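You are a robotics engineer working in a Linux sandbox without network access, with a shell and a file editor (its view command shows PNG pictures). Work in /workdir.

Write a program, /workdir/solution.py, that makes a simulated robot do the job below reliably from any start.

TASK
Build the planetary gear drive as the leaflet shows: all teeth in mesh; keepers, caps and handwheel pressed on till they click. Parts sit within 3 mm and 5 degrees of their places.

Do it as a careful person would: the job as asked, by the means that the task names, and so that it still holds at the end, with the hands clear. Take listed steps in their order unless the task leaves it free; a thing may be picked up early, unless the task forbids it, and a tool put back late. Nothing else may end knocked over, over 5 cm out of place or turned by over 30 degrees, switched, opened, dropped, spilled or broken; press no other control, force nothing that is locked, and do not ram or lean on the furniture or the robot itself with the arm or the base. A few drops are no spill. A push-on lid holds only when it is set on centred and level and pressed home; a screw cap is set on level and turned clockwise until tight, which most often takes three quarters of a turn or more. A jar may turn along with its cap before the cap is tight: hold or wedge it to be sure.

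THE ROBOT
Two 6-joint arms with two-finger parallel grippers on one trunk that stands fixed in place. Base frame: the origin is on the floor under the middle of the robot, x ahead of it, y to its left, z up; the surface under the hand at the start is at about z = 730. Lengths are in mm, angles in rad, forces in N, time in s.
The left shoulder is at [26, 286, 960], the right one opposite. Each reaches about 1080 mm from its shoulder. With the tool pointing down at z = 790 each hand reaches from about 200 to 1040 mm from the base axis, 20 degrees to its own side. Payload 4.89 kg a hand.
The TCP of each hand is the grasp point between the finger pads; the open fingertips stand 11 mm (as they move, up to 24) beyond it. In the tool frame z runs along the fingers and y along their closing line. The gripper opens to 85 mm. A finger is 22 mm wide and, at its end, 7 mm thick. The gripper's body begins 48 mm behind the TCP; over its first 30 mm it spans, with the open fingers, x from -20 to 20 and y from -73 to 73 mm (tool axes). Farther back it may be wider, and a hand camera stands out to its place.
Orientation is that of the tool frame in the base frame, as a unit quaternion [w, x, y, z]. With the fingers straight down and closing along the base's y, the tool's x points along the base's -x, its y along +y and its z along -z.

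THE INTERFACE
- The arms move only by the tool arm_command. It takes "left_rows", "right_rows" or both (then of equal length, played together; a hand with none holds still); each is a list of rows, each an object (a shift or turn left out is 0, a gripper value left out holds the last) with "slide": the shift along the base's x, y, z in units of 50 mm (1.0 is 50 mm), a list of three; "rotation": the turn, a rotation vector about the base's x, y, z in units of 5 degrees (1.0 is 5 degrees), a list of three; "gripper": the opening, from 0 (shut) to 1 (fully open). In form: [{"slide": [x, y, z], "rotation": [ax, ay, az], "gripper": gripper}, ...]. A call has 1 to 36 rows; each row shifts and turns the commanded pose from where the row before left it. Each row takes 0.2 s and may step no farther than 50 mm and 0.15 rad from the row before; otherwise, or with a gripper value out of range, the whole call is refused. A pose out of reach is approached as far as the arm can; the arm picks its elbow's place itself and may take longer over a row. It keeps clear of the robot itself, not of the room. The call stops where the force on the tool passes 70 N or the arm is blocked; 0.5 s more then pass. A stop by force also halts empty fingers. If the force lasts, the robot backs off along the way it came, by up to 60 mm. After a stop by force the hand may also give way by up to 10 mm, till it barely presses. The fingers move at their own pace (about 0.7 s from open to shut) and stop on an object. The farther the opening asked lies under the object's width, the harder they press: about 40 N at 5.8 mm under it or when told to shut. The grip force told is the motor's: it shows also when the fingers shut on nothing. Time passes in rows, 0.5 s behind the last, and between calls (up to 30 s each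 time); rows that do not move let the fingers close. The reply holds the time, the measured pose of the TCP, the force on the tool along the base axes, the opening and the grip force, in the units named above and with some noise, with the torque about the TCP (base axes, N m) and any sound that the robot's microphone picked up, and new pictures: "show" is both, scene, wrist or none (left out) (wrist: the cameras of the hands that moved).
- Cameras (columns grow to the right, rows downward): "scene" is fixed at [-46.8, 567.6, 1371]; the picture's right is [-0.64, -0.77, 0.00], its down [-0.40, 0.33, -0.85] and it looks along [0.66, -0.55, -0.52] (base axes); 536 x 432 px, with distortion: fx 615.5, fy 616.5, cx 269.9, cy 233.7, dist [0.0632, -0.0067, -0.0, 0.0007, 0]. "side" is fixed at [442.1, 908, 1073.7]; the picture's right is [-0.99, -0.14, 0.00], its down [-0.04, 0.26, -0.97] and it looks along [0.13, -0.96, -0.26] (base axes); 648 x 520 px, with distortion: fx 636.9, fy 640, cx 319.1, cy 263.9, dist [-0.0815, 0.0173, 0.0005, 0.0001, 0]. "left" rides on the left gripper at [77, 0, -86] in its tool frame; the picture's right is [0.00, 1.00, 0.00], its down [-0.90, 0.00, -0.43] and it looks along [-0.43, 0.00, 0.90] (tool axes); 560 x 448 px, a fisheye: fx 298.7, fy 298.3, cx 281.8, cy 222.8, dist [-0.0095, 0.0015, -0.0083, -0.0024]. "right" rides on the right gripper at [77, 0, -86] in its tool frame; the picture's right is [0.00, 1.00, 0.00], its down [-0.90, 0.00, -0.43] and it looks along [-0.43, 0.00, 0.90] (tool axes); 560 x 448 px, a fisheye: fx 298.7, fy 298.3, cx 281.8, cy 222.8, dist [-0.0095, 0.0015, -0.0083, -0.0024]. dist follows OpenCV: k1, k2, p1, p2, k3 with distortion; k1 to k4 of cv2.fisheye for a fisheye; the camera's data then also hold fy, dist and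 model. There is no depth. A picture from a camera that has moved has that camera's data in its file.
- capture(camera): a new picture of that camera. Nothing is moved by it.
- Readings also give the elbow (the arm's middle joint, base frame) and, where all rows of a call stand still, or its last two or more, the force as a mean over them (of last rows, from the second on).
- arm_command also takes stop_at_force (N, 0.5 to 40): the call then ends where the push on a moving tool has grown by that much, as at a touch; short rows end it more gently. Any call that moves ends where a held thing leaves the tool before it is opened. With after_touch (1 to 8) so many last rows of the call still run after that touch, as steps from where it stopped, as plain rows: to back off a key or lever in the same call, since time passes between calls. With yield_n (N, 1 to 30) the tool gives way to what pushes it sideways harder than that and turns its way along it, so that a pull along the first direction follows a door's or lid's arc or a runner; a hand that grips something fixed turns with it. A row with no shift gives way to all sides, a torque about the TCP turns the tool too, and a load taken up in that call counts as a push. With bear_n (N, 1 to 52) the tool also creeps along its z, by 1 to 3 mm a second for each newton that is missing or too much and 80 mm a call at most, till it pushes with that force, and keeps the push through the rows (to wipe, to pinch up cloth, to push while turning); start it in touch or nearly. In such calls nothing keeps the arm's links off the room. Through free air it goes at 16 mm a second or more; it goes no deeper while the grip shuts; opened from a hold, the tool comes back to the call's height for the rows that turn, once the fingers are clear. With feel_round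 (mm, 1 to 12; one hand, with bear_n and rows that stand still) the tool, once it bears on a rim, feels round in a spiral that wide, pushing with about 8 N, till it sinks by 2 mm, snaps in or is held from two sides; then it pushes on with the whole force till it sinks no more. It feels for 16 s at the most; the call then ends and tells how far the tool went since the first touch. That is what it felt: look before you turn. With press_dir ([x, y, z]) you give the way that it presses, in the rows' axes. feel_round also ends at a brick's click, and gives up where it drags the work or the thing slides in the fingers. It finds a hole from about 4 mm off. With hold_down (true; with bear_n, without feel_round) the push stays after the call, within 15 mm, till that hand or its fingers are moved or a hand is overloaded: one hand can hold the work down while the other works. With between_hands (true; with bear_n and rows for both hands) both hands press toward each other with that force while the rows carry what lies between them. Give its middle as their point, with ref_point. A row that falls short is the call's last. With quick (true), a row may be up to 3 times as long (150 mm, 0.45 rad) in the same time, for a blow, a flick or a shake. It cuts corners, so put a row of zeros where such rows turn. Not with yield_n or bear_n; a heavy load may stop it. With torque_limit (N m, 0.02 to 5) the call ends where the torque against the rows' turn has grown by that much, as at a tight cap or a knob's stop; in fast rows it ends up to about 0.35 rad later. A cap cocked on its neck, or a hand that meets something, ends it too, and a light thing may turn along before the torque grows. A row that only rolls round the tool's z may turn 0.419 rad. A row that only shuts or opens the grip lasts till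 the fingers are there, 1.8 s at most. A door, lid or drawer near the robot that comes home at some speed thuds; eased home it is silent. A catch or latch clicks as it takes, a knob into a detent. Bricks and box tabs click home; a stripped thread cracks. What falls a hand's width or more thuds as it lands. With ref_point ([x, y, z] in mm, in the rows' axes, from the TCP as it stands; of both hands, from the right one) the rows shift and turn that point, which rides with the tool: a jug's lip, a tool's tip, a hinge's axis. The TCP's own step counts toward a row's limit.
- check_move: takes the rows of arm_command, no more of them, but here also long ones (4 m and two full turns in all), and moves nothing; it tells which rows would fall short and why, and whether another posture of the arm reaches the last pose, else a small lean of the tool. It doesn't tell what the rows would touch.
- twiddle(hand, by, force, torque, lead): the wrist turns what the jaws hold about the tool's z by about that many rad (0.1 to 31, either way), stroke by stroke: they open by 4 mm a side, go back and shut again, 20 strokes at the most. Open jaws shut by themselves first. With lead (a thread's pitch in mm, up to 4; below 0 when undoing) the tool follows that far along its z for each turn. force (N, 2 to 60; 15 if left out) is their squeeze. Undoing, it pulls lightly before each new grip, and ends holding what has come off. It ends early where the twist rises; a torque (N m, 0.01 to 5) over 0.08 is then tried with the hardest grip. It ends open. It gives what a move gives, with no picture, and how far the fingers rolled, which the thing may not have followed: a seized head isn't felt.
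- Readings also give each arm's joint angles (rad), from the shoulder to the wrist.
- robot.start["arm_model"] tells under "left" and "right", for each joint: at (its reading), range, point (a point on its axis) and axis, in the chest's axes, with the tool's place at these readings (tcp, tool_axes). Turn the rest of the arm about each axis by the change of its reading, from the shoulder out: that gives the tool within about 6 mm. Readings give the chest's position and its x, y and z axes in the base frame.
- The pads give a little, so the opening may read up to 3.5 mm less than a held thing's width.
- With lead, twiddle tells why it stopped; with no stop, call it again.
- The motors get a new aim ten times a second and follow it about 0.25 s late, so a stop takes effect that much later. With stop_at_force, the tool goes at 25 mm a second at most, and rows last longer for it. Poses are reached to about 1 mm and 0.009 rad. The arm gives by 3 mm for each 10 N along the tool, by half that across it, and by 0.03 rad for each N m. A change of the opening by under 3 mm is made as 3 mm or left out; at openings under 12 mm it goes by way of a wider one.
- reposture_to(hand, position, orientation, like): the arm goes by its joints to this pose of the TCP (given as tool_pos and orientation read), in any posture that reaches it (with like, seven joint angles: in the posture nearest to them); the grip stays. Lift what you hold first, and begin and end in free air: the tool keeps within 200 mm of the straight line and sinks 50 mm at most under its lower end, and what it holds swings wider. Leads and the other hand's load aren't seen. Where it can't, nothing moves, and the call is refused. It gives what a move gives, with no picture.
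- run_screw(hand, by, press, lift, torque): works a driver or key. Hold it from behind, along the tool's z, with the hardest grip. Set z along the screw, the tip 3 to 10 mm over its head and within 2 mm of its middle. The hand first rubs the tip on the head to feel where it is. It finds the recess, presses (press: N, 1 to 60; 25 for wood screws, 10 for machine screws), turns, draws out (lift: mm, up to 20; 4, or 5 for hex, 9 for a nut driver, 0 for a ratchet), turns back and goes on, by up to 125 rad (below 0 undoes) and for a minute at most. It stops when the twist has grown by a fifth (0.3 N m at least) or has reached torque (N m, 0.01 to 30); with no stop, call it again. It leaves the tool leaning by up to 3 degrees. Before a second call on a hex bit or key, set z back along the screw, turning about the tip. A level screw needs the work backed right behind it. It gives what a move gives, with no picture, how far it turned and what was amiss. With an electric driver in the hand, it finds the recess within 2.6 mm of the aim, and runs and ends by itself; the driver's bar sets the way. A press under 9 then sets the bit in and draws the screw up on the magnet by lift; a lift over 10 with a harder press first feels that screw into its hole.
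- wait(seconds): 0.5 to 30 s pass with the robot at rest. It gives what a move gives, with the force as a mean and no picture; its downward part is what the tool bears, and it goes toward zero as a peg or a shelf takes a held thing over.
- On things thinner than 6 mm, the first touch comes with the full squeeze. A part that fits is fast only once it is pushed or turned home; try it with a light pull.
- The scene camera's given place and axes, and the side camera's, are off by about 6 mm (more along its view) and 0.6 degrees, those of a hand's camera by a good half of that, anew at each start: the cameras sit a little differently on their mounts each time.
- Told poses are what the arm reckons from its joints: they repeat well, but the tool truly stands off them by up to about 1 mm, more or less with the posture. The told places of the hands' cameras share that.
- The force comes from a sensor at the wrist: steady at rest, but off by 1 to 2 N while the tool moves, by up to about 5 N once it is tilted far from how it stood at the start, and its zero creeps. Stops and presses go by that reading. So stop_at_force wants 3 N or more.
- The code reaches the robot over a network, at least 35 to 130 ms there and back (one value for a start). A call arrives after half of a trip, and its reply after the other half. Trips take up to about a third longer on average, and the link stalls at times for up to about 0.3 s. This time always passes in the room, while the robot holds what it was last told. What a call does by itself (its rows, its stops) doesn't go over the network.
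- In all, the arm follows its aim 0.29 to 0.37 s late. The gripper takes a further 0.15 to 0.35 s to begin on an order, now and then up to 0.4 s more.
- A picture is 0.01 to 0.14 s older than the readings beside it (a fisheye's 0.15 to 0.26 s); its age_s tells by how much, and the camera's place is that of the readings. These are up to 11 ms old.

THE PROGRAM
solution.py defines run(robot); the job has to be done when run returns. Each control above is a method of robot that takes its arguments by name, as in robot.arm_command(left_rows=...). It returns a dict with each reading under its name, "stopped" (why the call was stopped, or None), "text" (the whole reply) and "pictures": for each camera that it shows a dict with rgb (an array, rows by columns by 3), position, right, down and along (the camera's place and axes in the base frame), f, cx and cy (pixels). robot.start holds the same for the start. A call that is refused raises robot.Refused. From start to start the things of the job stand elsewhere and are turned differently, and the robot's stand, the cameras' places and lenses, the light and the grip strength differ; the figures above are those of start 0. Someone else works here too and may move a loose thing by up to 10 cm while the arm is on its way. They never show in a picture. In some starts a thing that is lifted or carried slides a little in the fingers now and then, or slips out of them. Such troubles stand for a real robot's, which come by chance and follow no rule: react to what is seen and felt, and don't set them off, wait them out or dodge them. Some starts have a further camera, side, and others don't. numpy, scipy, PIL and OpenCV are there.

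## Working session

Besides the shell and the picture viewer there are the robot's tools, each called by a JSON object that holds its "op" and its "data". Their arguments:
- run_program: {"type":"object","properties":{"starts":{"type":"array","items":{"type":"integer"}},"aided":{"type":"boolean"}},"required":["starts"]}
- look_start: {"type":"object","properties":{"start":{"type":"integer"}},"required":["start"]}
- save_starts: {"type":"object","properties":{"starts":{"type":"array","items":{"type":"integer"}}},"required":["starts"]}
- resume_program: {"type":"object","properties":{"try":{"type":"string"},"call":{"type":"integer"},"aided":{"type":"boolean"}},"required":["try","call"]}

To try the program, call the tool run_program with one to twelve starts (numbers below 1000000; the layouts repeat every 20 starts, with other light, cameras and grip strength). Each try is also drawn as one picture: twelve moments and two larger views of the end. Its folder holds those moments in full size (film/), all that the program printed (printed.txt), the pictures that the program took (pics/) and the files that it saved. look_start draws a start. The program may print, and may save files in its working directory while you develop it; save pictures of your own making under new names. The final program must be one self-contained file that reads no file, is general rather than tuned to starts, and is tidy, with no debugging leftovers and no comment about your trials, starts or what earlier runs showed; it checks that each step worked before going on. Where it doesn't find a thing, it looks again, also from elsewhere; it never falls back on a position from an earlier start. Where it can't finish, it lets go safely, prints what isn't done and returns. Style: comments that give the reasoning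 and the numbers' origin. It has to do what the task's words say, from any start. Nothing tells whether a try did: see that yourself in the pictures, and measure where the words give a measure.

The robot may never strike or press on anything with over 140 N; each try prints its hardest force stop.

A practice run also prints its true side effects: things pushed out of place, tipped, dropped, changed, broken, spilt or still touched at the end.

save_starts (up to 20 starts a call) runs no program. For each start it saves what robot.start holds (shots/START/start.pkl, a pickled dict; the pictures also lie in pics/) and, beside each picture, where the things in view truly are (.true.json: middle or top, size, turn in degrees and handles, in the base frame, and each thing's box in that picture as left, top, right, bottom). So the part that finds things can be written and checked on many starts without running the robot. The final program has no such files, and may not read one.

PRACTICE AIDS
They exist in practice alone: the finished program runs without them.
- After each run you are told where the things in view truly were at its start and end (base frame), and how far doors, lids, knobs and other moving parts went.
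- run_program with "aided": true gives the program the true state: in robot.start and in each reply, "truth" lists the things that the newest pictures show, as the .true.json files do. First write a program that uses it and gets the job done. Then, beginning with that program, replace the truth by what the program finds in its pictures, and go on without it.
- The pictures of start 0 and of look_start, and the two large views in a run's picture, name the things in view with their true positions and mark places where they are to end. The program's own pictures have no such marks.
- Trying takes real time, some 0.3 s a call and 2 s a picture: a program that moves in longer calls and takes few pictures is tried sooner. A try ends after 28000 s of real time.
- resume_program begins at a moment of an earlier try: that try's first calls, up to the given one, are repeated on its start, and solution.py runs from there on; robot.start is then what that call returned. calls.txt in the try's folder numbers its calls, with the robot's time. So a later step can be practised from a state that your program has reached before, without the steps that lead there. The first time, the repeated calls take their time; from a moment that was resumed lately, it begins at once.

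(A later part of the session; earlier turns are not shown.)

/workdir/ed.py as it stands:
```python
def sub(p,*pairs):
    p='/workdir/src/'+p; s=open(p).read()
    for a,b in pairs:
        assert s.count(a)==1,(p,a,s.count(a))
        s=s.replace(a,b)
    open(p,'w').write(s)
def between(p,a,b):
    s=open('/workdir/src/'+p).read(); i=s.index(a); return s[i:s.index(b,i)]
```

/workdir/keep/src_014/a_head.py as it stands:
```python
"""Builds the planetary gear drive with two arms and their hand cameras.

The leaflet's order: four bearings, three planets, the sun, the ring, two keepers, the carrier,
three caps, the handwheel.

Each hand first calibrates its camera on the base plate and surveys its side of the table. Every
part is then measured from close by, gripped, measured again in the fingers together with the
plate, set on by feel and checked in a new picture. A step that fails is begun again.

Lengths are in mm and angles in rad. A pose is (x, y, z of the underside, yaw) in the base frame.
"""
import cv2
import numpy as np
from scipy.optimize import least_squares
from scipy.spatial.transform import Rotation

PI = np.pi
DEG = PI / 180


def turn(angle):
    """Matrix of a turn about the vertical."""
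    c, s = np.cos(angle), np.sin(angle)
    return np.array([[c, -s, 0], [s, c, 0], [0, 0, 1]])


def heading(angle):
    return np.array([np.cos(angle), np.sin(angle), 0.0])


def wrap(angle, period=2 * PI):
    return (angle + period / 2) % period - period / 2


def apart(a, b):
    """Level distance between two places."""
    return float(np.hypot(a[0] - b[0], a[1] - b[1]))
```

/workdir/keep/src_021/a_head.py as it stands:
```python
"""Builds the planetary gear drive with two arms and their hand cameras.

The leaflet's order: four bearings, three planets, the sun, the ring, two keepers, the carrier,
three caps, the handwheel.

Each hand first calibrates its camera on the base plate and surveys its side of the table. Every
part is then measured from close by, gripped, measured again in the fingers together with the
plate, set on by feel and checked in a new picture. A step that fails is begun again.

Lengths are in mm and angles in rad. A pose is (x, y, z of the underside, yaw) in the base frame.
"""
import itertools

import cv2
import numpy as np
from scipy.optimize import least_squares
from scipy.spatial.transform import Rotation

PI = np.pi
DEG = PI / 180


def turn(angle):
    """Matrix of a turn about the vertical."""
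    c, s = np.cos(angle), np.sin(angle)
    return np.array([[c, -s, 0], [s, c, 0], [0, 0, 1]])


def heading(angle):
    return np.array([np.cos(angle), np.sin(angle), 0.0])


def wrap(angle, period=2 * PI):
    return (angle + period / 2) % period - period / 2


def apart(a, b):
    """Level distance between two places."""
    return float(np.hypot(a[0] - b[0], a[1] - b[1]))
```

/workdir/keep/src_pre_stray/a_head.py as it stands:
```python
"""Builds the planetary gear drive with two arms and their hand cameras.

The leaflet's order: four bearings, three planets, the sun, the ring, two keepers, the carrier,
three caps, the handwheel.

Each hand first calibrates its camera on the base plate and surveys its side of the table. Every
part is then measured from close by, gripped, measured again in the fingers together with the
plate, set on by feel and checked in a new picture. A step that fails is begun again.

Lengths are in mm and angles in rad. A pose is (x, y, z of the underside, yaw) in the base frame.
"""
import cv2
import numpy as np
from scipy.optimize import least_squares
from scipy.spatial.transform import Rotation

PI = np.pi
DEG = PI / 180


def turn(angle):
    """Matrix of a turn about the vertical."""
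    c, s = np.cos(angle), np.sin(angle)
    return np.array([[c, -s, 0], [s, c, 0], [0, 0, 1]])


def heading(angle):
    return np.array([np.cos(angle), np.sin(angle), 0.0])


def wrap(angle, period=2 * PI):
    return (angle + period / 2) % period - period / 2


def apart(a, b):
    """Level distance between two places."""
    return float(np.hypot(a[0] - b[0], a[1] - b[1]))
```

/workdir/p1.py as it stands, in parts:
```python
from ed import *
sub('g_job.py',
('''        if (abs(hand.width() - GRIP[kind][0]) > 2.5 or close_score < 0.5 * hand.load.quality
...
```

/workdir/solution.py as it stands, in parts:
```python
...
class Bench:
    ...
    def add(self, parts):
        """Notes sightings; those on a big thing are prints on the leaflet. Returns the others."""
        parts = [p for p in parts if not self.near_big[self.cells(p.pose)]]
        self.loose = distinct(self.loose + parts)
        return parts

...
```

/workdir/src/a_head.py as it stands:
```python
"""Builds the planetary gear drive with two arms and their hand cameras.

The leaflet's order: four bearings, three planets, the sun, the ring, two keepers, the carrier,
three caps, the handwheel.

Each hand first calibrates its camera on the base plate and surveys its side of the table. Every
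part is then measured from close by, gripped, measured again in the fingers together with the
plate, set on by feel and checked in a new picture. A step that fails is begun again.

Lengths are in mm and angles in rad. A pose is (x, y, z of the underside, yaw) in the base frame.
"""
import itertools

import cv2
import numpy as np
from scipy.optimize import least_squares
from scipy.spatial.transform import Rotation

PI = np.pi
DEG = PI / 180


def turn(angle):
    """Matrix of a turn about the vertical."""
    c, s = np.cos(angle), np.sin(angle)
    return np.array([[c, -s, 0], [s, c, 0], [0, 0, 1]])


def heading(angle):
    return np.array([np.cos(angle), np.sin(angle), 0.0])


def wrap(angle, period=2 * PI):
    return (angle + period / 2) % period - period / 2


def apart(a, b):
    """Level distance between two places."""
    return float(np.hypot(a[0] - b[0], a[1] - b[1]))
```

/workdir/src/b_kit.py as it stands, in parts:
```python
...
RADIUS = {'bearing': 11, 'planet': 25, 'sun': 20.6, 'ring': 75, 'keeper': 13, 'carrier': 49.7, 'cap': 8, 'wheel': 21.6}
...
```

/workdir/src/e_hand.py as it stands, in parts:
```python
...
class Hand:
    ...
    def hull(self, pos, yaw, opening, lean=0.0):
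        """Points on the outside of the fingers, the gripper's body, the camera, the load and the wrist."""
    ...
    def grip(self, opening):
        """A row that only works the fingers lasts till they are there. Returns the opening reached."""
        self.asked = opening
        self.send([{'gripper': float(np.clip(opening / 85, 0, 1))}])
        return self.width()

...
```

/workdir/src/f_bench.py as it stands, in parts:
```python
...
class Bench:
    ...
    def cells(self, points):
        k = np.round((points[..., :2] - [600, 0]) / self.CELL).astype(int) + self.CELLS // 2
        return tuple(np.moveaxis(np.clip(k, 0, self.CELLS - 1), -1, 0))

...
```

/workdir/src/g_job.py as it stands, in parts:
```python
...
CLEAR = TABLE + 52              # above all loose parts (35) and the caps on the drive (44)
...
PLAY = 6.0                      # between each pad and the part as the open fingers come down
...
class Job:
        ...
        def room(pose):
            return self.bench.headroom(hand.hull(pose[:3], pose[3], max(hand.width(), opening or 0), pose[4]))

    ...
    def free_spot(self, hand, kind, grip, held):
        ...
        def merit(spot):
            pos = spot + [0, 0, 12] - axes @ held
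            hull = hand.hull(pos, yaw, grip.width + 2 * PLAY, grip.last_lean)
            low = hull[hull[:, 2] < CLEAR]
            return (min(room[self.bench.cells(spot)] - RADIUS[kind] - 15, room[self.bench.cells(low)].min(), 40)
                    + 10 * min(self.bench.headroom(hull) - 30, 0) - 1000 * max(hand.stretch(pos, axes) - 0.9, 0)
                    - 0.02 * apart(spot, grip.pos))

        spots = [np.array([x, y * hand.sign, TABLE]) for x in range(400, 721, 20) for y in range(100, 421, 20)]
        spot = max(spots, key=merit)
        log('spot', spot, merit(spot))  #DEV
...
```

```bash
cd /workdir && cat src/f_bench.py src/d_stray.py; cat t_virt.py; cat build.py
```

```text
# ---------------------------------------------------------------------------------------------
# What is known of the table
# ---------------------------------------------------------------------------------------------

class Bench:
    """The loose parts, and the big things (leaflet, wall, another kit) that the hands must not meet."""
    CELL, CELLS = 4.0, 401
    STEEP = 1.9                 # the leaflet leans back: it rises by this much for each mm from its foot

    def __init__(self):
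        self.loose = []
        self.ends = (-np.inf, np.inf)       # the table's, along y; a wall may stand right at them
        self.wood, self.looks = np.zeros((2, self.CELLS, self.CELLS))
        self.rise = np.zeros((self.CELLS, self.CELLS))
        self.near_big, self.foreign = np.zeros((2, self.CELLS, self.CELLS), bool)
        g = (np.arange(self.CELLS) - self.CELLS // 2) * self.CELL
        self.points = np.stack(np.broadcast_arrays(600 + g[:, None], g[None, :], TABLE), -1)

    def cells(self, points):
        k = np.round((points[..., :2] - [600, 0]) / self.CELL).astype(int) + self.CELLS // 2
        return tuple(np.moveaxis(np.clip(k, 0, self.CELLS - 1), -1, 0))

    def take_in(self, ground):
        cells = self.cells(ground.points[ground.shown])
        np.add.at(self.wood, cells, np.maximum(ground.wood, off_plate(ground.points, ground.plate) < 15)[ground.shown])
        np.add.at(self.looks, cells, 1)

    def add(self, parts):
        """Notes sightings; those on a big thing are prints on the leaflet. Returns the others."""
        parts = [p for p in parts if not self.near_big[self.cells(p.pose)]]
        self.loose = distinct(self.loose + parts)
        return parts

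    def forget(self, place, within):
        self.loose = [p for p in self.loose if apart(p.pose, place) > within]

    def find_big_things(self):
        """Whatever is not wood and is wider than any loose part counts as rising like the leaflet."""
        covered = cv2.morphologyEx((self.wood < 0.6 * self.looks).astype(np.uint8), cv2.MORPH_OPEN, np.ones((11, 11)))
        covered[self.cells(np.array([200.0, 0]))[0]::-1] = 0        # the robot's stand and the floor
        big = np.zeros_like(covered)
        for contour in cv2.findContours(covered, cv2.RETR_EXTERNAL, cv2.CHAIN_APPROX_SIMPLE)[0]:
            # A box round each, since the leaflet's orange prints pass for wood.
            cv2.fillConvexPoly(big, np.round(cv2.boxPoints(cv2.minAreaRect(contour))).astype(np.int32), 1)
        self.near_big = cv2.dilate(big, np.ones((3, 3))) > 0
        for k in range(1, self.CELLS):
            goes_on = (big[k] > 0) | ((self.looks[k] == 0) & (self.rise[k - 1] > 0))
            self.rise[k] = np.where(goes_on, self.rise[k - 1] + self.STEEP * self.CELL, 0)
        self.rise = np.minimum(cv2.dilate(self.rise, np.ones((3, 3))), 280)     # the leaflet's height
        self.loose = [p for p in self.loose if not self.near_big[self.cells(p.pose)]]
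        table = self.points[0, (self.wood > 0.6 * self.looks).sum(0) > 40, 1]
        self.ends = (table.min() - 10, table.max() + 10)        # the maps lie 12 mm up, which draws far things in

    def find_foreign_things(self):
        """What is neither wood nor one of the parts stays where it is. Cells that weren't seen count as such."""
        bare = self.wood > 0.6 * self.looks
        for part in self.loose:
            bare |= part.outside(self.points) < 20
        foreign = cv2.morphologyEx(np.uint8(~bare | self.near_big), cv2.MORPH_OPEN, np.ones((3, 3)))
        self.foreign = cv2.dilate(foreign, np.ones((5, 5))) > 0

    def room(self, plate):
        """For each cell, the distance to the nearest thing on the table."""
        free = ~self.foreign & (off_plate(self.points, plate) > 10)
        for part in self.loose:
            free &= np.linalg.norm((self.points - part.pose[:3])[..., :2], axis=-1) > RADIUS[part.kind]
        return cv2.distanceTransform(free.astype(np.uint8), cv2.DIST_L2, 5) * self.CELL

    def headroom(self, points):
        """How far the nearest of the points stays above the big things and inside the table's ends."""
        rise = self.rise[self.cells(points)]
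        sideways = min(points[:, 1].min() - self.ends[0], self.ends[1] - points[:, 1].max(), 100)
        return float(np.min(points[:, 2] - TABLE - rise, where=rise > 0, initial=sideways))


# ---------------------------------------------------------------------------------------------
# Strays: parts that fell, and may lie in any way on the table or on the drive
# ---------------------------------------------------------------------------------------------

def drums(*layers, at=(0, 0)):
    """A solid of drums about one axis: x, y, bottom, top, bore and outer radius (of a gear, half way up its teeth)."""
    return [(*at, *layer) for layer in layers]


def rims(*circles):
    return np.vstack([arc(radius, z, 20 if radius < 9 else 36) for radius, z in circles])


SOLID = {
    'bearing': drums((0, 11, 4.3, 11)),
    'planet': drums((0, 12, 11.4, 22)),
    'sun': drums((0, 12, 0, 17.5), (12, 35, 0, 7.8)),
    'ring': drums((0, 12, 63.5, 75)),
    'keeper': drums((0, 13, 4.3, 7.5), (13, 21, 0, 13.1)),
    'carrier': drums((0, 11, 8.8, 14.4)) + [drum for pin in PINS for drum in
                                            drums((0, 11, 4.4, 9.2), at=pin) + drums((0, 11, 0, 8.5), at=0.58 * pin)],
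    'cap': drums((0, 10, 4.3, 7.8), (10, 12.7, 0, 7.8)),
    'wheel': drums((0, 11, 7.8, 21.3), (11, 16, 0, 21.3)),
    # What else shows on the plate; the lettering counts with the pins.
    'pins': [(*pin, 0, 32, 0, 4) for pin in PINS] + [(*pin, 0, 10.5, 0, 4) for pin in [(0, 0)] + KEEPER_PINS]
    + [(LABEL[0], LABEL[1] + y, 0, 0.1, 0, 7) for y in (-12, 0, 12)],
    'brackets': [(a * x, b * y, -8, 2, 0, 11) for x, y in ((83, 103), (83, 84), (64, 103)) for a in (1, -1) for b in (1, -1)],
}
SAME_COLOUR = dict.fromkeys(GREY, GREY + ('pins', 'cap')) | {'planet': ('planet', 'sun', 'brackets')}
TWO_SIDED = ('bearing', 'planet', 'ring', 'carrier')    # the same either way up
# About how many square mm of the part show in a picture.
FACE = {'bearing': 400, 'planet': 1200, 'sun': 1100, 'ring': 5500, 'keeper': 550, 'carrier': 2000, 'cap': 250, 'wheel': 1500}
# The smooth edges at both ends. A cap's or the handwheel's bore tells which end is which.
RIMS = {
    'bearing': rims(*[(radius, z) for radius in (4.3, 5.9, 9.1, 10.9) for z in (0, 11)]),
    'planet': rims((11.4, 0), (11.4, 12)),
    'sun': rims((7.7, 35), (7.8, 12.5)),
    'ring': rims((75, 0), (75, 12)),
    'keeper': rims((4.3, 0), (7.5, 0), (13.1, 13), (13.1, 20)),
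    'carrier': np.vstack([OUTLINE['carrier'][::2], OUTLINE['carrier'][1::2] * [1, 1, 0, 1, 1]]),
    'cap': rims((4.3, 0), (7.8, 0), (7.6, 12.7)),
    'wheel': rims((7.8, 0), (21.3, 0), (21.3, 16)),
}


# Where a drum's side shows against the background: points 2.5 mm apart, as signed radius and height.
SIDES = {kind: np.array([(sign * (radius + 0.1), z) for x, y, bottom, top, _, radius in SOLID[kind] if x == y == 0
                         for z in np.arange(bottom + 1.25, top, 2.5) for sign in (1, -1)]) for kind in RIMS}


def covers(kind, eye, rays, margin=0.0):
    """From 0 to 1: does each line of sight meet the solid? Eye and rays are given in the solid's frame."""
    dx, dy, dz = np.moveaxis(rays, -1, 0)
    dz = np.where(np.abs(dz) < 1e-4, 1e-4, dz)
    depth = -np.inf
    for x, y, bottom, top, bore, radius in SOLID[kind]:
        ex, ey, ez = np.moveaxis(eye - np.float32([x, y, 0]), -1, 0)
        ends = (bottom - ez) / dz, (top - ez) / dz
        nearest = np.clip(-(ex * dx + ey * dy) / (dx * dx + dy * dy + 1e-9), np.minimum(*ends), np.maximum(*ends))
        inner, first, last = (np.sqrt((ex + t * dx) ** 2 + (ey + t * dy) ** 2) for t in (nearest, *ends))
        depth = np.maximum(depth, np.minimum(radius - inner, np.maximum(first, last) - (bore or -10)))
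    return np.clip(0.5 + (depth + margin) / 2, 0, 1)


def within(kind, points):
    """Which points, in the solid's frame, lie inside it."""
    inside = False
    for x, y, bottom, top, bore, radius in SOLID[kind]:
        squared = (points[..., 0] - x) ** 2 + (points[..., 1] - y) ** 2
        inside = inside | ((points[..., 2] > bottom) & (points[..., 2] < top) & (squared >= bore ** 2) & (squared < radius ** 2))
    return inside


class Witness:
    """What one picture says about a stray near a place: where its colour shows, and where edges run."""

    def __init__(self, ground, kind, place, known):
        self.view, self.kind = ground.view, kind
        reach = RADIUS[kind] + 24
        skip = int(np.ceil(reach / 24))         # leaves some 700 lines of sight
        points, like = ground.points[::skip, ::skip], ground.unexplained(kind, known)[::skip, ::skip]
        middle = along_sight(self.view, np.r_[place[:2], TABLE + 18], points[0, 0, 2])
        use = (np.linalg.norm(points - middle, axis=-1) < reach) & np.isfinite(like)
        self.rays = np.float32((points[use] - self.view.at) / 100)
        # Shaded and hidden faces lack the colour, so its absence counts for less than its presence.
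        self.votes = (like[use] - 0.3) / 0.7 * (skip * ground.STEP) ** 2 / FACE[kind]

    def colour(self, origins, axes):
        eye = np.float32((self.view.at - origins)[:, None] @ axes)
        return np.tanh(covers(self.kind, eye, self.rays @ np.float32(axes)) @ self.votes)

    def edges(self, origins, axes):
        eye = (self.view.at - origins)[:, None] @ axes
        rim, side = RIMS[self.kind], SIDES[self.kind]
        across = np.cross([0, 0, 1], eye)
        across /= np.linalg.norm(across, axis=-1, keepdims=True)
        points = np.concatenate([rim[:, :3] + 0 * eye, side[:, :1] * across + side[:, 1:] * [0, 0, 1]], axis=1)
        along = np.vstack([np.c_[-rim[:, 4], rim[:, 3], 0 * rim[:, 3]], np.tile([0, 0, 1], (len(side), 1))])
        sight = eye / np.linalg.norm(eye, axis=-1, keepdims=True)
        hidden = np.any([within(self.kind, points + way * sight) for way in (1.5, 5, 11)], axis=0)
        length = np.sqrt(np.maximum(1 - (sight * along).sum(-1) ** 2, 0))       # as it appears
        back = axes.transpose(0, 2, 1)
        support = edges_at(self.view, origins[:, None] + points @ back, along @ back, 1.0, 8)
        return 2 * ((support - 0.25) * length * ~hidden).mean(1)


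class Stray:
    """A part in any pose: its middle, at half height on its axis, and its axes."""

    def __init__(self, kind, middle, axes):
        self.kind, self.middle, self.axes = kind, middle, axes
        if kind in TWO_SIDED and axes[2, 2] < 0:
            self.axes = axes * [1, -1, -1]

    def put(self, points):
        return (np.asarray(points, float) - [0, 0, HEIGHT[self.kind] / 2]) @ self.axes.T + self.middle

    def as_part(self):
        """The part standing on the table at the same place."""
        return Part(self.kind, [*self.middle[:2], TABLE, np.arctan2(self.axes[1, 0], self.axes[0, 0])], 1.0)

    def stands(self, plate):
        """Whether it is upright on the table, as nearly as the fit tells (2 mm, 10 degrees), and off the plate."""
        return (self.axes[2, 2] > np.cos(18 * DEG) and self.middle[2] - HEIGHT[self.kind] / 2 < TABLE + 3
                and off_plate(self.as_part().outline(), plate).min() > -2)


def fit_stray(kind, witnesses, place, known):
    """The pose that explains all pictures best, found by a random search that narrows down, and its score."""
    rng = np.random.default_rng(0)
    half = np.array([0, 0, HEIGHT[kind] / 2])
    twins = [part.pose[:3] + half for part in known if part.kind == kind]

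    def rate(middles, turns):
        axes = turns.as_matrix()
        origins = middles - axes @ half
        lowest = np.min([origins[:, 2] + z * axes[:, 2, 2] - radius * np.hypot(axes[:, 0, 2], axes[:, 1, 2])
                         for _, _, bottom, top, _, radius in SOLID[kind] for z in (bottom, top)], axis=0)
        clash = 0.05 * np.maximum(TABLE - 1 - lowest, 0) + sum(np.linalg.norm(middles - twin, axis=1) < 8 for twin in twins)
        return (np.mean([witness.colour(origins, axes) for witness in witnesses], axis=0) - clash,
                np.mean([witness.edges(origins, axes) for witness in witnesses], axis=0))

    count = 1200
    middles = np.r_[place[:2], TABLE + 20] + rng.normal(size=(count, 3)) * (np.array([4, 4, 10]) + [RADIUS[kind] / 8, RADIUS[kind] / 8, 0])
    tilts = rng.choice([0, 0, PI / 2, PI], count) + rng.normal(0, 20 * DEG, count)
    turns = Rotation.from_euler('ZYZ', np.c_[rng.uniform(-PI, PI, count), tilts, rng.uniform(-PI, PI, count)])
    scores = sum(rate(middles, turns))
    for number, step in zip(np.geomspace(40, 3, 24).astype(int), np.geomspace(3, 0.2, 24)):
        # Each of the best poses is replaced by the best of its own 16 variants, one of them turned over.
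        parents = np.repeat(np.argsort(-scores)[:number], 16)
        shake = rng.normal(size=(number, 16, 6)) * rng.uniform(0, step, (number, 16, 1))
        shake[:, :2] = 0
        shake = shake.reshape(-1, 6)
        change = shake[:, 3:] * 1.5 / min(RADIUS[kind], 40)
        change[1::16, 0] = PI
        middles, turns = middles[parents] + shake[:, :3], turns[parents] * Rotation.from_rotvec(change)
        scores = sum(rate(middles, turns))
        best = 16 * np.arange(number) + scores.reshape(number, 16).argmax(1)
        middles, turns, scores = middles[best], turns[best], scores[best]
    k = scores.argmax()
    log('stray', kind, middles[k], 'axis', turns[k].as_matrix()[:, 2], np.ravel(rate(middles[[k]], turns[[k]])))  #DEV
    return Stray(kind, middles[k], turns[k].as_matrix()), float(scores[k])


_fbt = Bench.find_big_things
def _virt(self):
    _fbt(self)
    self.ends = (self.ends[0] + 110, self.ends[1])
    self.rise = np.roll(self.rise, -9, 0)
Bench.find_big_things = _virt
import glob,sys
final='final' in sys.argv
extra=[a for a in sys.argv[1:] if a.endswith('.py')]
out=''
for f in sorted(glob.glob('/workdir/src/*.py')):
    out+=open(f).read()
    if f.endswith('a_head.py') and not final: out+=open('/workdir/devhooks.py').read()
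for f in extra: out+='\n'+open(f).read()
if final: out=''.join(l for l in out.splitlines(True) if '#DEV' not in l).rstrip()+'\n'
compile(out,'solution.py','exec')
open('/workdir/solution.py','w').write(out)
```

```bash
cd /workdir && cat > /tmp/e1.py <<'EOF'
import sys; sys.path.insert(0,'/workdir')
from ed import *
sub('g_job.py',
('''            hull = hand.hull(pos, yaw, grip.width + 2 * PLAY, grip.last_lean)
            low = hull[hull[:, 2] < CLEAR]
            return (min(room[self.bench.cells(spot)] - RADIUS[kind] - 15, room[self.bench.cells(low)].min(), 40)
                    + 10 * min(self.bench.headroom(hull) - 30, 0) - 1000 * max(hand.stretch(pos, axes) - 0.9, 0)
                    - 0.02 * apart(spot, grip.pos))
''','''            hull = hand.hull(pos, yaw, grip.width + 2 * PLAY, grip.last_lean)
            low = hull[hull[:, 2] < CLEAR]
            upright = spot + [0, 0, 25]         # from there the part is taken in the usual way
            headroom = self.bench.headroom(np.vstack([hull, hand.hull(upright, 0.0, 85)]))
            stretch = max(hand.stretch(pos, axes), hand.stretch(upright))
            return (min(room[self.bench.cells(spot)] - RADIUS[kind] - 15, room[self.bench.cells(low)].min(), 40)
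                    + 10 * min(headroom - 30, 0) - 1000 * max(stretch - 0.9, 0) - 0.02 * apart(spot, grip.pos))
'''))
EOF
python3 /tmp/e1.py && python3 build.py t_virt.py && cat src/c_view.py src/d_find.py | head -420
```

```text
# ---------------------------------------------------------------------------------------------
# Pictures
# ---------------------------------------------------------------------------------------------

TOOL_DOWN = np.diag([-1.0, 1.0, -1.0])
CAMERA_AT = np.array([77.0, 0.0, -86.0])        # in the tool frame, from the task
CAMERA_AXES = np.array([[0, 1, 0], [-0.9026, 0, -0.4305], [-0.4305, 0, 0.9026]])
FIELD = 1.02                    # the fisheye's picture is black beyond this angle
FINGER_HALF = 11.0              # half a finger's width


def tip_reach(opening):
    """How far the fingertips stand beyond the TCP (felt on the table at six openings)."""
    return float(np.interp(opening, [0, 12.5, 25, 42, 59, 72, 85], [24.2, 24.5, 24.1, 22.5, 19.1, 15.6, 11]))


class View:
    """A hand camera's picture. `mount` corrects the camera's told place: a shift and a turn."""

    def __init__(self, picture, opening, mount=np.zeros(6)):
        self.rgb = np.ascontiguousarray(picture['rgb'])
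        self.opening = opening
        self.focal = np.array([picture['f'], picture['fy']])
        self.centre = np.array([picture['cx'], picture['cy']])
        self.lens = np.r_[np.array(picture['dist'], float)[::-1], 1.0]
        u, _, vt = np.linalg.svd(np.array([picture[k] for k in ('right', 'down', 'along')], float))
        self.told_axes = u @ vt
        self.told_at = np.array(picture['position'], float)
        # The camera's place is read more finely than the tool's, so the hand's pose comes from it.
        self.tool_axes = self.told_axes.T @ CAMERA_AXES
        self.tcp = self.told_at - self.tool_axes @ CAMERA_AT
        self.hand = np.r_[self.tcp, np.arctan2(-self.tool_axes[0, 1], self.tool_axes[1, 1])]
        self.set_mount(mount)
        self.tensors = {}

    def set_mount(self, mount):
        self.at = self.told_at + self.told_axes.T @ mount[:3]
        self.axes = Rotation.from_rotvec(mount[3:]).as_matrix() @ self.told_axes

    def project(self, points):
        c = (points - self.at) @ self.axes.T
        r = np.hypot(c[..., 0], c[..., 1]) + 1e-9
        angle = np.minimum(np.arctan2(r, c[..., 2]), 1.3)
        bent = angle * np.polyval(self.lens, angle * angle)
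        return self.centre + self.focal * c[..., :2] * (bent / r)[..., None]

    def shows(self, points):
        """Which points lie in the picture and not behind the gripper."""
        uv = self.project(points)
        height, width = self.rgb.shape[:2]
        inside = ((uv > 3) & (uv < [width - 4, height - 4])).all(-1)
        inside &= np.linalg.norm((uv - self.centre) / self.focal, axis=-1) < FIELD
        # A line of sight is lost if it crosses the fingers' slab above their tips and outside the gap.
        ray = (points - self.told_at) @ self.tool_axes
        across = np.maximum(-ray[..., 0], 1e-6)
        slab = FINGER_HALF + 2.5
        to_tips = (tip_reach(self.opening) + 2.5 - CAMERA_AT[2]) / np.maximum(ray[..., 2], 1e-6)
        enters = (CAMERA_AT[0] - slab) / across
        leaves = np.minimum(np.minimum((CAMERA_AT[0] + slab) / across, to_tips), 1)
        finger = (enters < leaves) & (np.abs(ray[..., 1]) * leaves > self.opening / 2 - 2)
        body = (enters < 1) & (CAMERA_AT[2] + enters * ray[..., 2] < -35)
        return inside & ~finger & ~body

    def colours(self, points):
        uv = self.project(points).astype(np.float32)
        flat = uv.reshape(-1, uv.shape[-2], 2)
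        return cv2.remap(self.rgb, flat, None, cv2.INTER_LINEAR).reshape(points.shape).astype(np.float32)

    def from_above(self, middle, half, z, step):
        """The level plane at height z as a map: its points, their colours and which of them show."""
        g = np.arange(-half, half + step / 2, step)
        points = np.stack(np.broadcast_arrays(middle[0] + g[:, None], middle[1] + g[None, :], z), -1)
        return points, self.colours(points), self.shows(points)

    def tensor(self, blur):
        """Structure tensor of the colours at twice the resolution: edges of any colour count."""
        if blur not in self.tensors:
            big = cv2.resize(self.rgb.astype(np.float32), None, fx=2, fy=2, interpolation=cv2.INTER_CUBIC)
            big = cv2.GaussianBlur(big, (0, 0), 2 * blur)
            gx, gy = cv2.Sobel(big, -1, 1, 0) / 4, cv2.Sobel(big, -1, 0, 1) / 4
            mean = np.full((1, 3), 1 / 3)
            self.tensors[blur] = np.dstack([cv2.transform(m, mean) for m in (gx * gx, gx * gy, gy * gy)])
        return self.tensors[blur]


def put(points, pose):
    """Points of a part's frame in the base frame."""
    return np.asarray(points, float) @ turn(pose[3]).T + pose[:3]


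def compose(frame, pose):
    """A pose that is given in another pose's frame, in the base frame."""
    return np.r_[put(pose[:3], frame), frame[3] + pose[3]]


def relative(frame, pose):
    return np.r_[(pose[:3] - frame[:3]) @ turn(frame[3]), pose[3] - frame[3]]


def edges_at(view, points, along, blur, soft):
    """For each point, from 0 to 1: is there an edge, running along the given way?"""
    uv = view.project(points)
    t = view.project(points + 0.1 * along) - uv
    t /= np.linalg.norm(t, axis=-1, keepdims=True) + 1e-12
    j = cv2.remap(view.tensor(blur), (2 * uv + 0.5).astype(np.float32), None, cv2.INTER_LINEAR)
    lengthwise = j[..., 0] * t[..., 0] ** 2 + 2 * j[..., 1] * t[..., 0] * t[..., 1] + j[..., 2] * t[..., 1] ** 2
    crosswise = j[..., 0] + j[..., 2] - lengthwise
    edge = np.maximum(np.sqrt(np.maximum(crosswise, 0)) - np.sqrt(np.maximum(lengthwise, 0)), 0)
    return edge / (edge + soft)     # saturates, so that a few glints can't outweigh a whole outline


def edge_support(view, outline, poses, blur, soft):
    """The same for each point of an outline, in each of several poses."""
    c, s = np.cos(poses[:, 3:]), np.sin(poses[:, 3:])
    x, y, z, nx, ny = outline.T
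    points = np.stack([poses[:, :1] + c * x - s * y, poses[:, 1:2] + s * x + c * y, poses[:, 2:3] + z], -1)
    along = np.stack([-s * nx - c * ny, c * nx - s * ny, np.zeros(points.shape[:2])], -1)
    return edges_at(view, points, along, blur, soft)


def visible_edges(view, kind, pose):
    foot = FOOT[kind]
    sight = relative(pose, np.r_[view.at, 0])[:3] - foot[:, :3]
    sight = sight[:, :2] / np.linalg.norm(sight, axis=1, keepdims=True)
    outward = foot[:, :2] / np.linalg.norm(foot[:, :2], axis=1, keepdims=True)
    edges = np.vstack([OUTLINE[kind], foot[((sight * foot[:, 3:]).sum(1) > 0) & ((sight * outward).sum(1) > 0.2)]])
    return edges[view.shows(put(edges[:, :3], pose))]


def fit_part(view, kind, guess, reach):
    """The pose within `reach` (and half a tooth of yaw) whose outline best lies on edges, and its score."""
    pose = np.array(guess, float)
    outline = visible_edges(view, kind, pose)
    if len(outline) < 0.25 * len(OUTLINE[kind]):
        return pose, 0.0
    radius = np.hypot(outline[:, 0], outline[:, 1]).max()
    swing = min(PERIOD.get(kind, 0) / 2, 15 * DEG) if reach else 0
    pixel = np.linalg.norm(pose[:3] - view.at) / view.focal[0]

    def best(points, step, shifts, turns, blur, soft):
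        g = np.arange(-shifts, shifts + 1) * step
        grid = np.array([(a, b, 0, 0) for a in g for b in g])
        batches = [pose + grid + [0, 0, 0, k * step / radius] for k in range(-turns, turns + 1)]
        scores = [edge_support(view, points, batch, blur, soft).mean(1) for batch in batches]
        return np.vstack(batches)[np.argmax(np.concatenate(scores))]

    step = max(1.5 * pixel, 0.7)
    sparse = outline[np.random.default_rng(0).permutation(len(outline))[:130]]
    pose = best(sparse, step, int(np.ceil(reach / step)), int(np.ceil(swing * radius / step)), 1.0, 8)
    for fine in (step / 2, step / 3, step / 4, 0.1, 0.05):
        pose = best(outline, fine, 1, int(swing > 0), 0.7, 20)
    return pose, float(edge_support(view, outline, pose[None], 0.7, 8).mean())


def tint(rgb):
    """Red and blue against green, in logarithms, so that shade drops out; and the brightness."""
    log = np.log(rgb + 8)
    return np.stack([log[..., 0] - log[..., 1], log[..., 2] - log[..., 1], log.mean(-1)], -1)


def ramp(value, zero, one):
    return np.clip((value - zero) / (one - zero), 0, 1).astype(np.float32)


def mean_under(values, stencil):
    """The mean of a map's values under the stencil, wherever it is laid."""
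    return cv2.filter2D(values, -1, (stencil / stencil.sum()).astype(np.float32))


def plate_edges(view, plate, reach):
    """The plate's outline in a picture: model points, where each is seen, and its normal there."""
    model = PLATE_EDGE[:, :3].copy()
    normals = np.c_[PLATE_EDGE[:, 3:], np.zeros(len(model))] @ turn(plate[3]).T
    # On a side that faces the camera, the outline is the plate's foot.
    model[((view.at - put(model, plate)) * normals).sum(1) > 0, 2] = -PLATE_THICK
    points = put(model, plate)
    uv = view.project(points)
    t = view.project(points + 0.1 * np.cross([0, 0, 1], normals)) - uv
    n = np.c_[t[:, 1], -t[:, 0]] / (np.linalg.norm(t, axis=1, keepdims=True) + 1e-12)
    n *= np.sign(((view.project(points + 0.1 * normals) - uv) * n).sum(1))[:, None]
    rgb = cv2.GaussianBlur(view.rgb.astype(np.float32), (0, 0), 0.7)

    def across(middles, offsets):
        return cv2.remap(rgb, (middles[:, None] + offsets[:, None] * n[:, None]).astype(np.float32), None, cv2.INTER_CUBIC)

    # Red shows the step from plate to wood best, also where the plate glares.
    offsets = np.arange(-reach - 1, reach + 1.01, 0.25)
    profile = across(uv, offsets)[..., 0]
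    rise = profile[:, 8:] - profile[:, :-8]
    k = rise[:, 1:-1].argmax(1) + 1
    before, peak, after = (rise[np.arange(len(k)), k + d] for d in (-1, 0, 1))
    offset = offsets[4:-4][k] + 0.25 * np.clip((before - after) / (2 * (before - 2 * peak + after) - 1e-6), -1, 1)
    seen = uv + offset[:, None] * n
    # The step has to go from the plate's grey to wood: that leaves out shadows and the parts that hide the edge.
    inside, outside = np.moveaxis(tint(np.maximum(across(seen, np.array([-2.5, 2.5])), 0))[..., :2], 1, 0)
    good = (peak > 15) & view.shows(points) & ((outside - inside) @ [1, -1] > 0.15)
    if good.any():
        good &= np.linalg.norm(inside - np.median(inside[good], axis=0), axis=1) < 0.15
    return model[good], seen[good], n[good]


def edge_errors(view, plate, edges):
    model, seen, normal = edges
    return ((view.project(put(model, plate)) - seen) * normal).sum(1)


def find_plate(view):
    """The plate's rough pose: a grey rectangle of its size with wood all round. None if there is none."""
    step = 4.0
    top = TABLE + PLATE_THICK
    points, rgb, shown = view.from_above(view.at + [150, 0, 0], 520, top, step)
    usual = np.median(rgb[shown & (np.linalg.norm(points - view.at, axis=-1) < 1.4 * (view.at[2] - top))], axis=0)
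    warmth = (rgb[..., 0] - rgb[..., 2]) / max(usual[0] - usual[2], 20)
    wood = np.where(shown, ramp(warmth, 0.3, 0.6), 0.5).astype(np.float32)
    grey = np.where(shown, ramp(np.abs(warmth), 0.6, 0.3) * ramp(rgb[..., 0] / usual[0], 0.9, 0.6), 0.5).astype(np.float32)
    g = np.arange(-36, 37) * step
    grid = np.stack(np.broadcast_arrays(g[:, None], g[None, :]), -1)
    found = (0, None)
    for yaw in np.arange(-90, 90, 3) * DEG:
        outside = (np.abs(grid @ turn(yaw)[:2, :2]) - PLATE_HALF).max(-1)
        inner, frame = (outside < 0) & (outside > -40), (outside > 0) & (outside < 20)
        score = mean_under(grey, inner) + mean_under(wood, frame) - 1
        k = np.unravel_index(score.argmax(), score.shape)
        if score[k] > found[0]:
            found = (score[k], np.r_[points[k], yaw])
    return found[1] if found[0] > 0.55 else None


def lettering(views, plate):
    """How much white print shows where the label is on a plate of this pose."""
    patch = put(LABEL + np.mgrid[-7:8, -18:19, :1].reshape(3, -1).T, plate)
    return np.median([np.std(view.colours(patch)[:, 1]) for view in views if view.shows(patch).all()] or [0])


# ---------------------------------------------------------------------------------------------
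# Finding loose parts
# ---------------------------------------------------------------------------------------------

def off_plate(points, plate):
    """How far points lie outside the plate's rectangle (below 0 inside)."""
    return (np.abs(((points - plate[:3]) @ turn(plate[3]))[..., :2]) - PLATE_HALF).max(-1)


def along_sight(view, point, z):
    """Where the line of sight through a point meets the height z."""
    return view.at + (point - view.at) * (z - view.at[2]) / (point[..., 2:] - view.at[2])


class Part:
    def __init__(self, kind, pose, quality=0.0):
        self.kind, self.pose, self.quality = kind, np.array(pose, float), quality

    def outline(self):
        return put(OUTLINE[self.kind][:, :3], self.pose)

    def outside(self, points):
        """How far points lie outside the part's footprint (below 0 inside)."""
        x, y = points[..., 0] - self.pose[0], points[..., 1] - self.pose[1]
        r = np.hypot(x, y)
        if self.kind == 'ring':
            return np.abs(r - 67.7) - 7.3
        if self.kind == 'carrier':
            a = wrap(np.arctan2(y, x) - self.pose[3], PERIOD['carrier'])
            return np.minimum(r - 14.4, np.hypot(np.maximum(r * np.cos(a) - ORBIT, 0), r * np.sin(a)) - 9.2)
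        return r - RADIUS[self.kind]


def distinct(parts):
    """One part for each place. The carrier's ends pass for bearings, so it goes first."""
    kept = []
    for part in sorted(parts, key=lambda p: (p.kind != 'carrier', -p.quality)):
        if not any(other.outside(part.pose) < 7 or (other.kind == part.kind and apart(other.pose, part.pose) < RADIUS[part.kind])
                   for other in kept):
            kept.append(part)
    return kept


def mottle(view, part):
    """How much the brightness varies over the middle of a part's top: a keeper's is plain, a bearing's is not."""
    points = put(np.vstack([arc(radius, HEIGHT[part.kind], 16)[:, :3] for radius in (2, 5, 7.5, 10)]), part.pose)
    light = tint(view.colours(points))[view.shows(points), 2]
    return float(np.subtract(*np.percentile(light, [85, 15]))) if len(light) else 0.0


class Ground:
    """A picture as a map of the table, its colours taken against the wood nearby.

    That takes out the lamp's glare, the shadows and the camera's colour cast.
    """
    STEP = 1.5

    def __init__(self, view, plate, span=0.9):
        self.view, self.plate = view, plate
        height = view.at[2] - TABLE
        middle = view.at + 0.3 * height * np.r_[-view.tool_axes[:2, 0], 0]
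        self.points, rgb, self.shown = view.from_above(middle, span * height, TABLE + 12, self.STEP)
        self.on_plate = off_plate(self.points, plate) < 5
        # Wood fills most of the view. Glare makes it up to 0.3 less warm, and white paper is 0.4 less so.
        warmth = tint(rgb) @ [1, -1, 0]
        woody = self.shown & ~self.on_plate
        woody &= warmth > np.percentile(warmth[woody], 70) - 0.33
        usual = np.median(rgb[woody], axis=0)
        # A window of 80 mm is wider than any part's face, so its median is wood.
        wood = cv2.medianBlur(np.where(woody[..., None], rgb, usual).astype(np.uint8), 53).astype(np.float32)
        red, blue, light = np.moveaxis(tint(cv2.GaussianBlur(rgb, (0, 0), 0.6)) - tint(wood), -1, 0)
        # The ramps begin below the least that each part showed in glare, and end near its usual value.
        grey = ramp(blue - red, 0.12, 0.25) * ramp(red, -0.55, -0.35) * ramp(blue, 0.7, 0.5) * ramp(red, 0.15, 0.05)
        warm = ramp(-blue, 0.1, 0.3)
        # The plate is grey too, but plain: on it a bearing shows by the contrast of its rings.
        contrast = cv2.morphologyEx(light, cv2.MORPH_TOPHAT, np.ones((9, 9)))
        busy = ramp(cv2.morphologyEx(contrast * grey, cv2.MORPH_CLOSE, np.ones((7, 7))), 0.1, 0.3)
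        self.likeness = {
            'bearing': grey * np.where(self.on_plate, busy, 1),
            'keeper': grey * ramp(light, -0.1, 0.1),
            'carrier': grey * ramp(light, -0.7, -0.4),
            'planet': warm * ramp(red + 0.08 * blue, -0.02, 0.04),
            'sun': ramp(-blue, 0.25, 0.5) * ramp(red + 0.08 * blue, 0.04, -0.02),
            'ring': ramp(blue, 0.45, 0.7) * ramp(red, -0.3, -0.1),
            'cap': ramp(-red, 0.3, 0.5) * ramp(blue, -0.05, 0.1) * ramp(blue, 0.8, 0.55),
            'wheel': ramp(red, 0.25, 0.45) * ramp(blue, -0.1, 0.05),
        }
        self.wood = ramp(np.hypot(red, blue), 0.22, 0.14) * ramp(light, -1.3, -1.0)

    def unexplained(self, kind, known):
        """The map of a kind's colour; not a number where it is hidden, or where a known thing accounts for it."""
        like = np.where(self.shown, self.likeness[kind], np.nan)
        for part in known + [Part('pins', self.plate), Part('brackets', self.plate)]:
            if part.kind in SAME_COLOUR.get(kind, [kind]):
                axes = turn(part.pose[3])
                eye = (self.view.at - part.pose[:3]) @ axes
                like[covers(part.kind, eye, (self.points - self.view.at) @ axes, 2.5) > 0.5] = np.nan
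        return like

    def stencils(self, kind):
        """For each yaw worth trying: where the part's colour is, and the band round it where it isn't."""
        g = np.arange(-(RADIUS[kind] + 12) // self.STEP, (RADIUS[kind] + 12) // self.STEP + 1.5) * self.STEP
        g = g - g.mean()
        x, y = np.meshgrid(g, g, indexing='ij')
        r = np.hypot(x, y)
        if kind == 'carrier':
            for yaw in np.arange(0, 120, 8) * DEG:
                side = np.abs(r * np.sin(wrap(np.arctan2(y, x) - yaw, PERIOD[kind])))
                yield yaw, (side < 6) & (r > 10) & (r < 47), (side > 12) & (side < 22) & (r < 55)
        else:
            hole, rim = {'bearing': (5, 10), 'planet': (13, 20), 'sun': (0, 15), 'ring': (66, 74)}.get(kind, (0, RADIUS[kind] - 1))
            band = (r > RADIUS[kind] + 3) & (r < RADIUS[kind] + 11)
            yield 0.0, (r >= hole) & (r < rim), band | ((r < hole - 11) & (r > hole - 21))

    def blobs(self, kind, like, least):
        """Places where a map of the part's colour has a patch of its size, on the table or the plate."""
        shown = np.isfinite(like).astype(np.float32)
        like = np.nan_to_num(like)
        floor = np.where(self.shown, np.maximum(self.wood, self.on_plate), 0.5).astype(np.float32)
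        score, yaws = np.zeros(like.shape), np.zeros(like.shape)
        for yaw, face, band in self.stencils(kind):
            seen = np.maximum(mean_under(shown, face), 0.6)
            # Prints on the leaflet have no wood round them.
            match = (mean_under(like, face) / seen - mean_under(like, band)) * ramp(mean_under(floor, band), 0.2, 0.45)
            yaws[match > score] = yaw
            score = np.maximum(score, match)
        found = []
        while score.max() > least and len(found) < 12:
            k = np.unravel_index(score.argmax(), score.shape)
            top = along_sight(self.view, self.points[k], TABLE + (12 if kind == 'sun' else HEIGHT[kind]))
            found.append((np.array([top[0], top[1], TABLE, yaws[k]]), float(score[k])))
            score[np.linalg.norm(self.points - self.points[k], axis=-1) < 1.5 * RADIUS[kind]] = 0
        return found

    def colour_at(self, part):
        """How much of the part's own colour shows just inside its outline."""
        points = part.outline()
        points = np.vstack([points + shift for shift in ([2, 0, 0], [-2, 0, 0], [0, 2, 0], [0, -2, 0])])
        points = points[(part.outside(points) < -1) & self.view.shows(points)]
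        flat = along_sight(self.view, points, TABLE + 12)
        k = np.clip(np.round((flat - self.points[0, 0])[:, :2] / self.STEP).astype(int), 0, len(self.points) - 1)
        return float(self.likeness[part.kind][tuple(k.T)].mean()) if len(k) else 0.0

    def parts(self):
        """The parts that stand on the table: patches of the right colour whose outline also lies on edges."""
        found = []
        for kind in OUTLINE:
            for guess, colour in self.blobs(kind, np.where(self.shown, self.likeness[kind], np.nan), 0.45):
                if off_plate(guess[:3], self.plate) < 5:
                    continue
                pose, edges = fit_part(self.view, kind, guess, 3)
                steep = (self.view.at[2] - TABLE) / np.linalg.norm(self.view.at - pose[:3])
                part = Part(kind, pose, colour * edges * steep)
                mistaken = kind == ('keeper' if mottle(self.view, part) > 0.3 else 'bearing')
                # Grey is the commonest colour among things that don't belong to the kit, so it has to do better.
                if edges > LEAST_EDGES[kind] and part.quality > (0.36 if kind in GREY else 0.28) and not mistaken:
                    found.append(part)
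        return distinct(found)
```

{"op": "run_program", "data": {"starts": [6]}}

```text
start 6: the program ran to its end; ended at 850 s after 445 calls; force stops 0; side effects: none; picture: runs/025_start6/film.png
truly, at the start (base frame, mm): ball bearing middle [465.0, -126.0, 735.0], turned 116.0 degrees; ball bearing middle [577.0, -356.0, 735.0], turned -91.0 degrees; ball bearing middle [778.0, -314.0, 735.0], turned 62.0 degrees; ball bearing middle [595.0, -272.0, 735.0], turned 23.0 degrees; planet gear middle [733.0, 353.0, 736.0], turned 67.0 degrees; planet gear middle [649.0, 392.0, 736.0], turned -107.0 degrees; planet gear middle [551.0, 223.0, 736.0], turned -103.0 degrees; sun gear middle [462.0, -64.0, 747.0], turned 145.0 degrees; ring gear middle [766.0, 225.0, 736.0], turned -90.0 degrees; planet carrier middle [691.0, -312.0, 735.0], turned 20.0 degrees; pin cap middle [434.0, 22.0, 736.0], turned 132.0 degrees; pin cap middle [784.0, 16.0, 736.0], turned 124.0 degrees; pin cap middle [735.0, -149.0, 736.0], turned 156.0 degrees; ribbed handwheel middle [625.0, -433.0, 738.0], turned 48.0 degrees; ring keeper middle [492.0, 15.0, 740.0], turned 25.0 degrees; ring keeper middle [762.0, 117.0, 740.0], turned -87.0 degrees
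truly, at the end (base frame, mm): ball bearing middle [625.0, 10.0, 743.0], turned 116.0 degrees; ball bearing middle [605.0, 45.0, 743.0], turned -82.0 degrees; ball bearing middle [605.0, -25.0, 743.0], turned 138.0 degrees; ball bearing middle [666.0, 10.0, 743.0], turned 21.0 degrees; planet gear middle [666.0, 10.0, 744.0], turned 71.0 degrees; planet gear middle [606.0, -25.0, 744.0], turned -144.0 degrees; planet gear middle [605.0, 45.0, 744.0], turned -122.0 degrees; sun gear middle [625.0, 10.0, 755.0], turned 152.0 degrees; ring gear middle [627.0, 10.0, 744.0], turned -112.0 degrees; planet carrier middle [621.0, 1.0, 754.0], turned 150.0 degrees; pin cap middle [666.0, 10.0, 767.0], turned 130.0 degrees; pin cap middle [605.0, -25.0, 767.0], turned 125.0 degrees; pin cap middle [605.0, 45.0, 767.0], turned 156.0 degrees; ribbed handwheel middle [625.0, 10.0, 770.0], turned 88.0 degrees; ring keeper middle [625.0, -73.0, 749.0], turned 25.0 degrees; ring keeper middle [625.0, 93.0, 749.0], turned -87.0 degrees
Step 3: the bearing first had to be fetched with the hand leaning.
Step 4: the bearing first had to be fetched with the hand leaning.
Step 12: the carrier first had to be fetched with the hand leaning.
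Step 16: the wheel first had to be fetched with the hand leaning.
The drive is built.
```

```bash
cd /workdir && rm -rf keep/src_025 && cp -r src keep/src_025 && python3 build.py final && wc solution.py && awk '{ if (length($0)>120) c++ } END {print c " lines >120"}' solution.py && awk 'length($0)>128 {print FILENAME": "FNR": "length($0)}' solution.py && cat > /tmp/unused.py <<'EOF'
import ast,re,collections
s=open('/workdir/solution.py').read()
t=ast.parse(s)
names=set()
for n in ast.walk(t):
    if isinstance(n,(ast.FunctionDef,ast.ClassDef)): names.add(n.name)
    if isinstance(n,ast.Name) and isinstance(n.ctx,ast.Store): names.add(n.id)
    if isinstance(n,ast.Attribute) and isinstance(n.ctx,ast.Store): names.add(n.attr)
    if isinstance(n,ast.arg): names.add(n.arg)
loads=collections.Counter()
for n in ast.walk(t):
    if isinstance(n,ast.Name) and isinstance(n.ctx,ast.Load): loads[n.id]+=1
    if isinstance(n,ast.Attribute) and isinstance(n.ctx,ast.Load): loads[n.attr]+=1
print('never read:',sorted(x for x in names if not loads[x]))
# per-function unused locals
for f in ast.walk(t):
    if isinstance(f,ast.FunctionDef):
        st={n.id for n in ast.walk(f) if isinstance(n,ast.Name) and isinstance(n.ctx,ast.Store)}|{a.arg for a in f.args.args}
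        ld={n.id for n in ast.walk(f) if isinstance(n,ast.Name) and isinstance(n.ctx,ast.Load)}
        u=st-ld-{'_','self'}
        if u: print(f.name,u)
import builtins
defined=names|set(dir(builtins))|{'np','cv2','itertools','least_squares','Rotation','reason','trouble'}
print('undefined:',sorted({n.id for n in ast.walk(t) if isinstance(n,ast.Name) and isinstance(n.ctx,ast.Load)}-defined))
EOF
python3 /tmp/unused.py; grep -n "log(\|TAG\|note(\|keep(\|checkpoint\|open(" solution.py
```

```text
 1551 10610 81874 solution.py
26 lines >120
solution.py: 112: 132
solution.py: 393: 129
solution.py: 466: 131
solution.py: 585: 129
solution.py: 659: 139
solution.py: 1102: 131
solution.py: 1164: 134
solution.py: 1271: 130
solution.py: 1317: 132
never read: ['_', '__init__', 'run']
undefined: []
278:    log = np.log(rgb + 8)
```

```bash
cd /workdir && for f in src/*.py; do awk -v f=$f 'length($0)>120 && $0 !~ /#DEV/ {print f":"FNR": "$0}' $f; done
```

```text
src/b_kit.py:51:                           around(3, line((13.5, 7.5), (34, 7.5), 11, 10), arc(14.4, 11, 3, start=35 * DEG, sweep=25 * DEG),
src/b_kit.py:60:     'sun': np.vstack([arc(7.8, 13, 40), around(12, line((18, 1.4), (15, 1.6), 0.7, 2), line((20.3, 0.5), (18, 1.4), 0.7, 2))]),
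src/b_kit.py:71: LEAST_EDGES = {'bearing': 0.38, 'planet': 0.35, 'sun': 0.3, 'ring': 0.3, 'keeper': 0.6, 'carrier': 0.52, 'cap': 0.35, 'wheel': 0.35}
src/c_view.py:184:         return cv2.remap(rgb, (middles[:, None] + offsets[:, None] * n[:, None]).astype(np.float32), None, cv2.INTER_CUBIC)
src/c_view.py:215:     grey = np.where(shown, ramp(np.abs(warmth), 0.6, 0.3) * ramp(rgb[..., 0] / usual[0], 0.9, 0.6), 0.5).astype(np.float32)
src/d_find.py:38:         if not any(other.outside(part.pose) < 7 or (other.kind == part.kind and apart(other.pose, part.pose) < RADIUS[part.kind])
src/d_find.py:111:             hole, rim = {'bearing': (5, 10), 'planet': (13, 20), 'sun': (0, 15), 'ring': (66, 74)}.get(kind, (0, RADIUS[kind] - 1))
src/d_stray.py:27:     'brackets': [(a * x, b * y, -8, 2, 0, 11) for x, y in ((83, 103), (83, 84), (64, 103)) for a in (1, -1) for b in (1, -1)],
src/d_stray.py:32: FACE = {'bearing': 400, 'planet': 1200, 'sun': 1100, 'ring': 5500, 'keeper': 550, 'carrier': 2000, 'cap': 250, 'wheel': 1500}
src/d_stray.py:70:         inside = inside | ((points[..., 2] > bottom) & (points[..., 2] < top) & (squared >= bore ** 2) & (squared < radius ** 2))
src/d_stray.py:139:         clash = 0.05 * np.maximum(TABLE - 1 - lowest, 0) + sum(np.linalg.norm(middles - twin, axis=1) < 8 for twin in twins)
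src/d_stray.py:144:     middles = np.r_[place[:2], TABLE + 20] + rng.normal(size=(count, 3)) * (np.array([4, 4, 10]) + [RADIUS[kind] / 8, RADIUS[kind] / 8, 0])
src/e_hand.py:53:         return np.array(self.reply[self.side + '_tool_pos']) - [0, 0, self.lift], Rotation.from_quat([x, y, z, w]).as_matrix()
src/e_hand.py:148:         """Goes straight down to z or to a touch, 1.5 mm a row: the stop comes 0.3 s late. Returns whether it touched."""
src/e_hand.py:206:             return np.concatenate([edge_errors(v, pose, e) + x[9] for v, e in zip(views, edges)] + [0.05 * x[:6], x[9:]])
src/g_job.py:8:          + [('sun', (0, 0, 0, 0)), ('ring', (0, 0, 0, PERIOD['ring'] / 2))] + [('keeper', (*pin, 0, 0)) for pin in KEEPER_PINS]
src/g_job.py:131:             shifts = [back * np.array(d) for back in range(40, 240, 40) for d in ([1, 0, 0, 0, 0], [0, hand.sign, 0, 0, 0])]
src/g_job.py:132:             way = max(([start, start - shift, end - shift, end] for shift in shifts), key=lambda way: min(least_room(way), needed))
src/g_job.py:142:             for pos in (over - [shift, 0, 0], over + shift * home / np.linalg.norm(home), over - [0, shift * hand.sign, 0]):
src/g_job.py:166:         bare = put([-55, -55, tip_reach(30)], np.r_[self.plate[:3], wrap(self.plate[3], PI)])     # no pin or bracket here
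src/g_job.py:195:         return [self.plate[:2] + [x, y * sign] for x, y in ((60, 110), (-110, 110), (-270, 110), (-270, 330), (-110, 330), (60, 330))]
src/g_job.py:303:         shift = max(shifts, key=lambda shift: np.linalg.norm(walls - (stray.middle + shift)[:2], axis=1).min(initial=25))
src/g_job.py:309:         self.travel(hand, above, max(np.arange(-90, 90, 15) * DEG, key=lambda yaw: finger_room(top, turn(yaw), 0, 0, clutter)), 0)
src/g_job.py:319:         clutter = np.vstack([self.drive(hand.plate), put(flat, hand.plate)] + [part.outline() for part in self.bench.loose])
src/g_job.py:358:             guess = max((part for part in self.bench.loose if part.kind == place.kind), key=lambda part: part.quality, default=None)
src/g_job.py:379:         pins = [arc(4, 32, 12, pin)[:, :3] for pin in PINS] + [arc(4, 10.5, 12, pin)[:, :3] for pin in [(0, 0)] + KEEPER_PINS]
```

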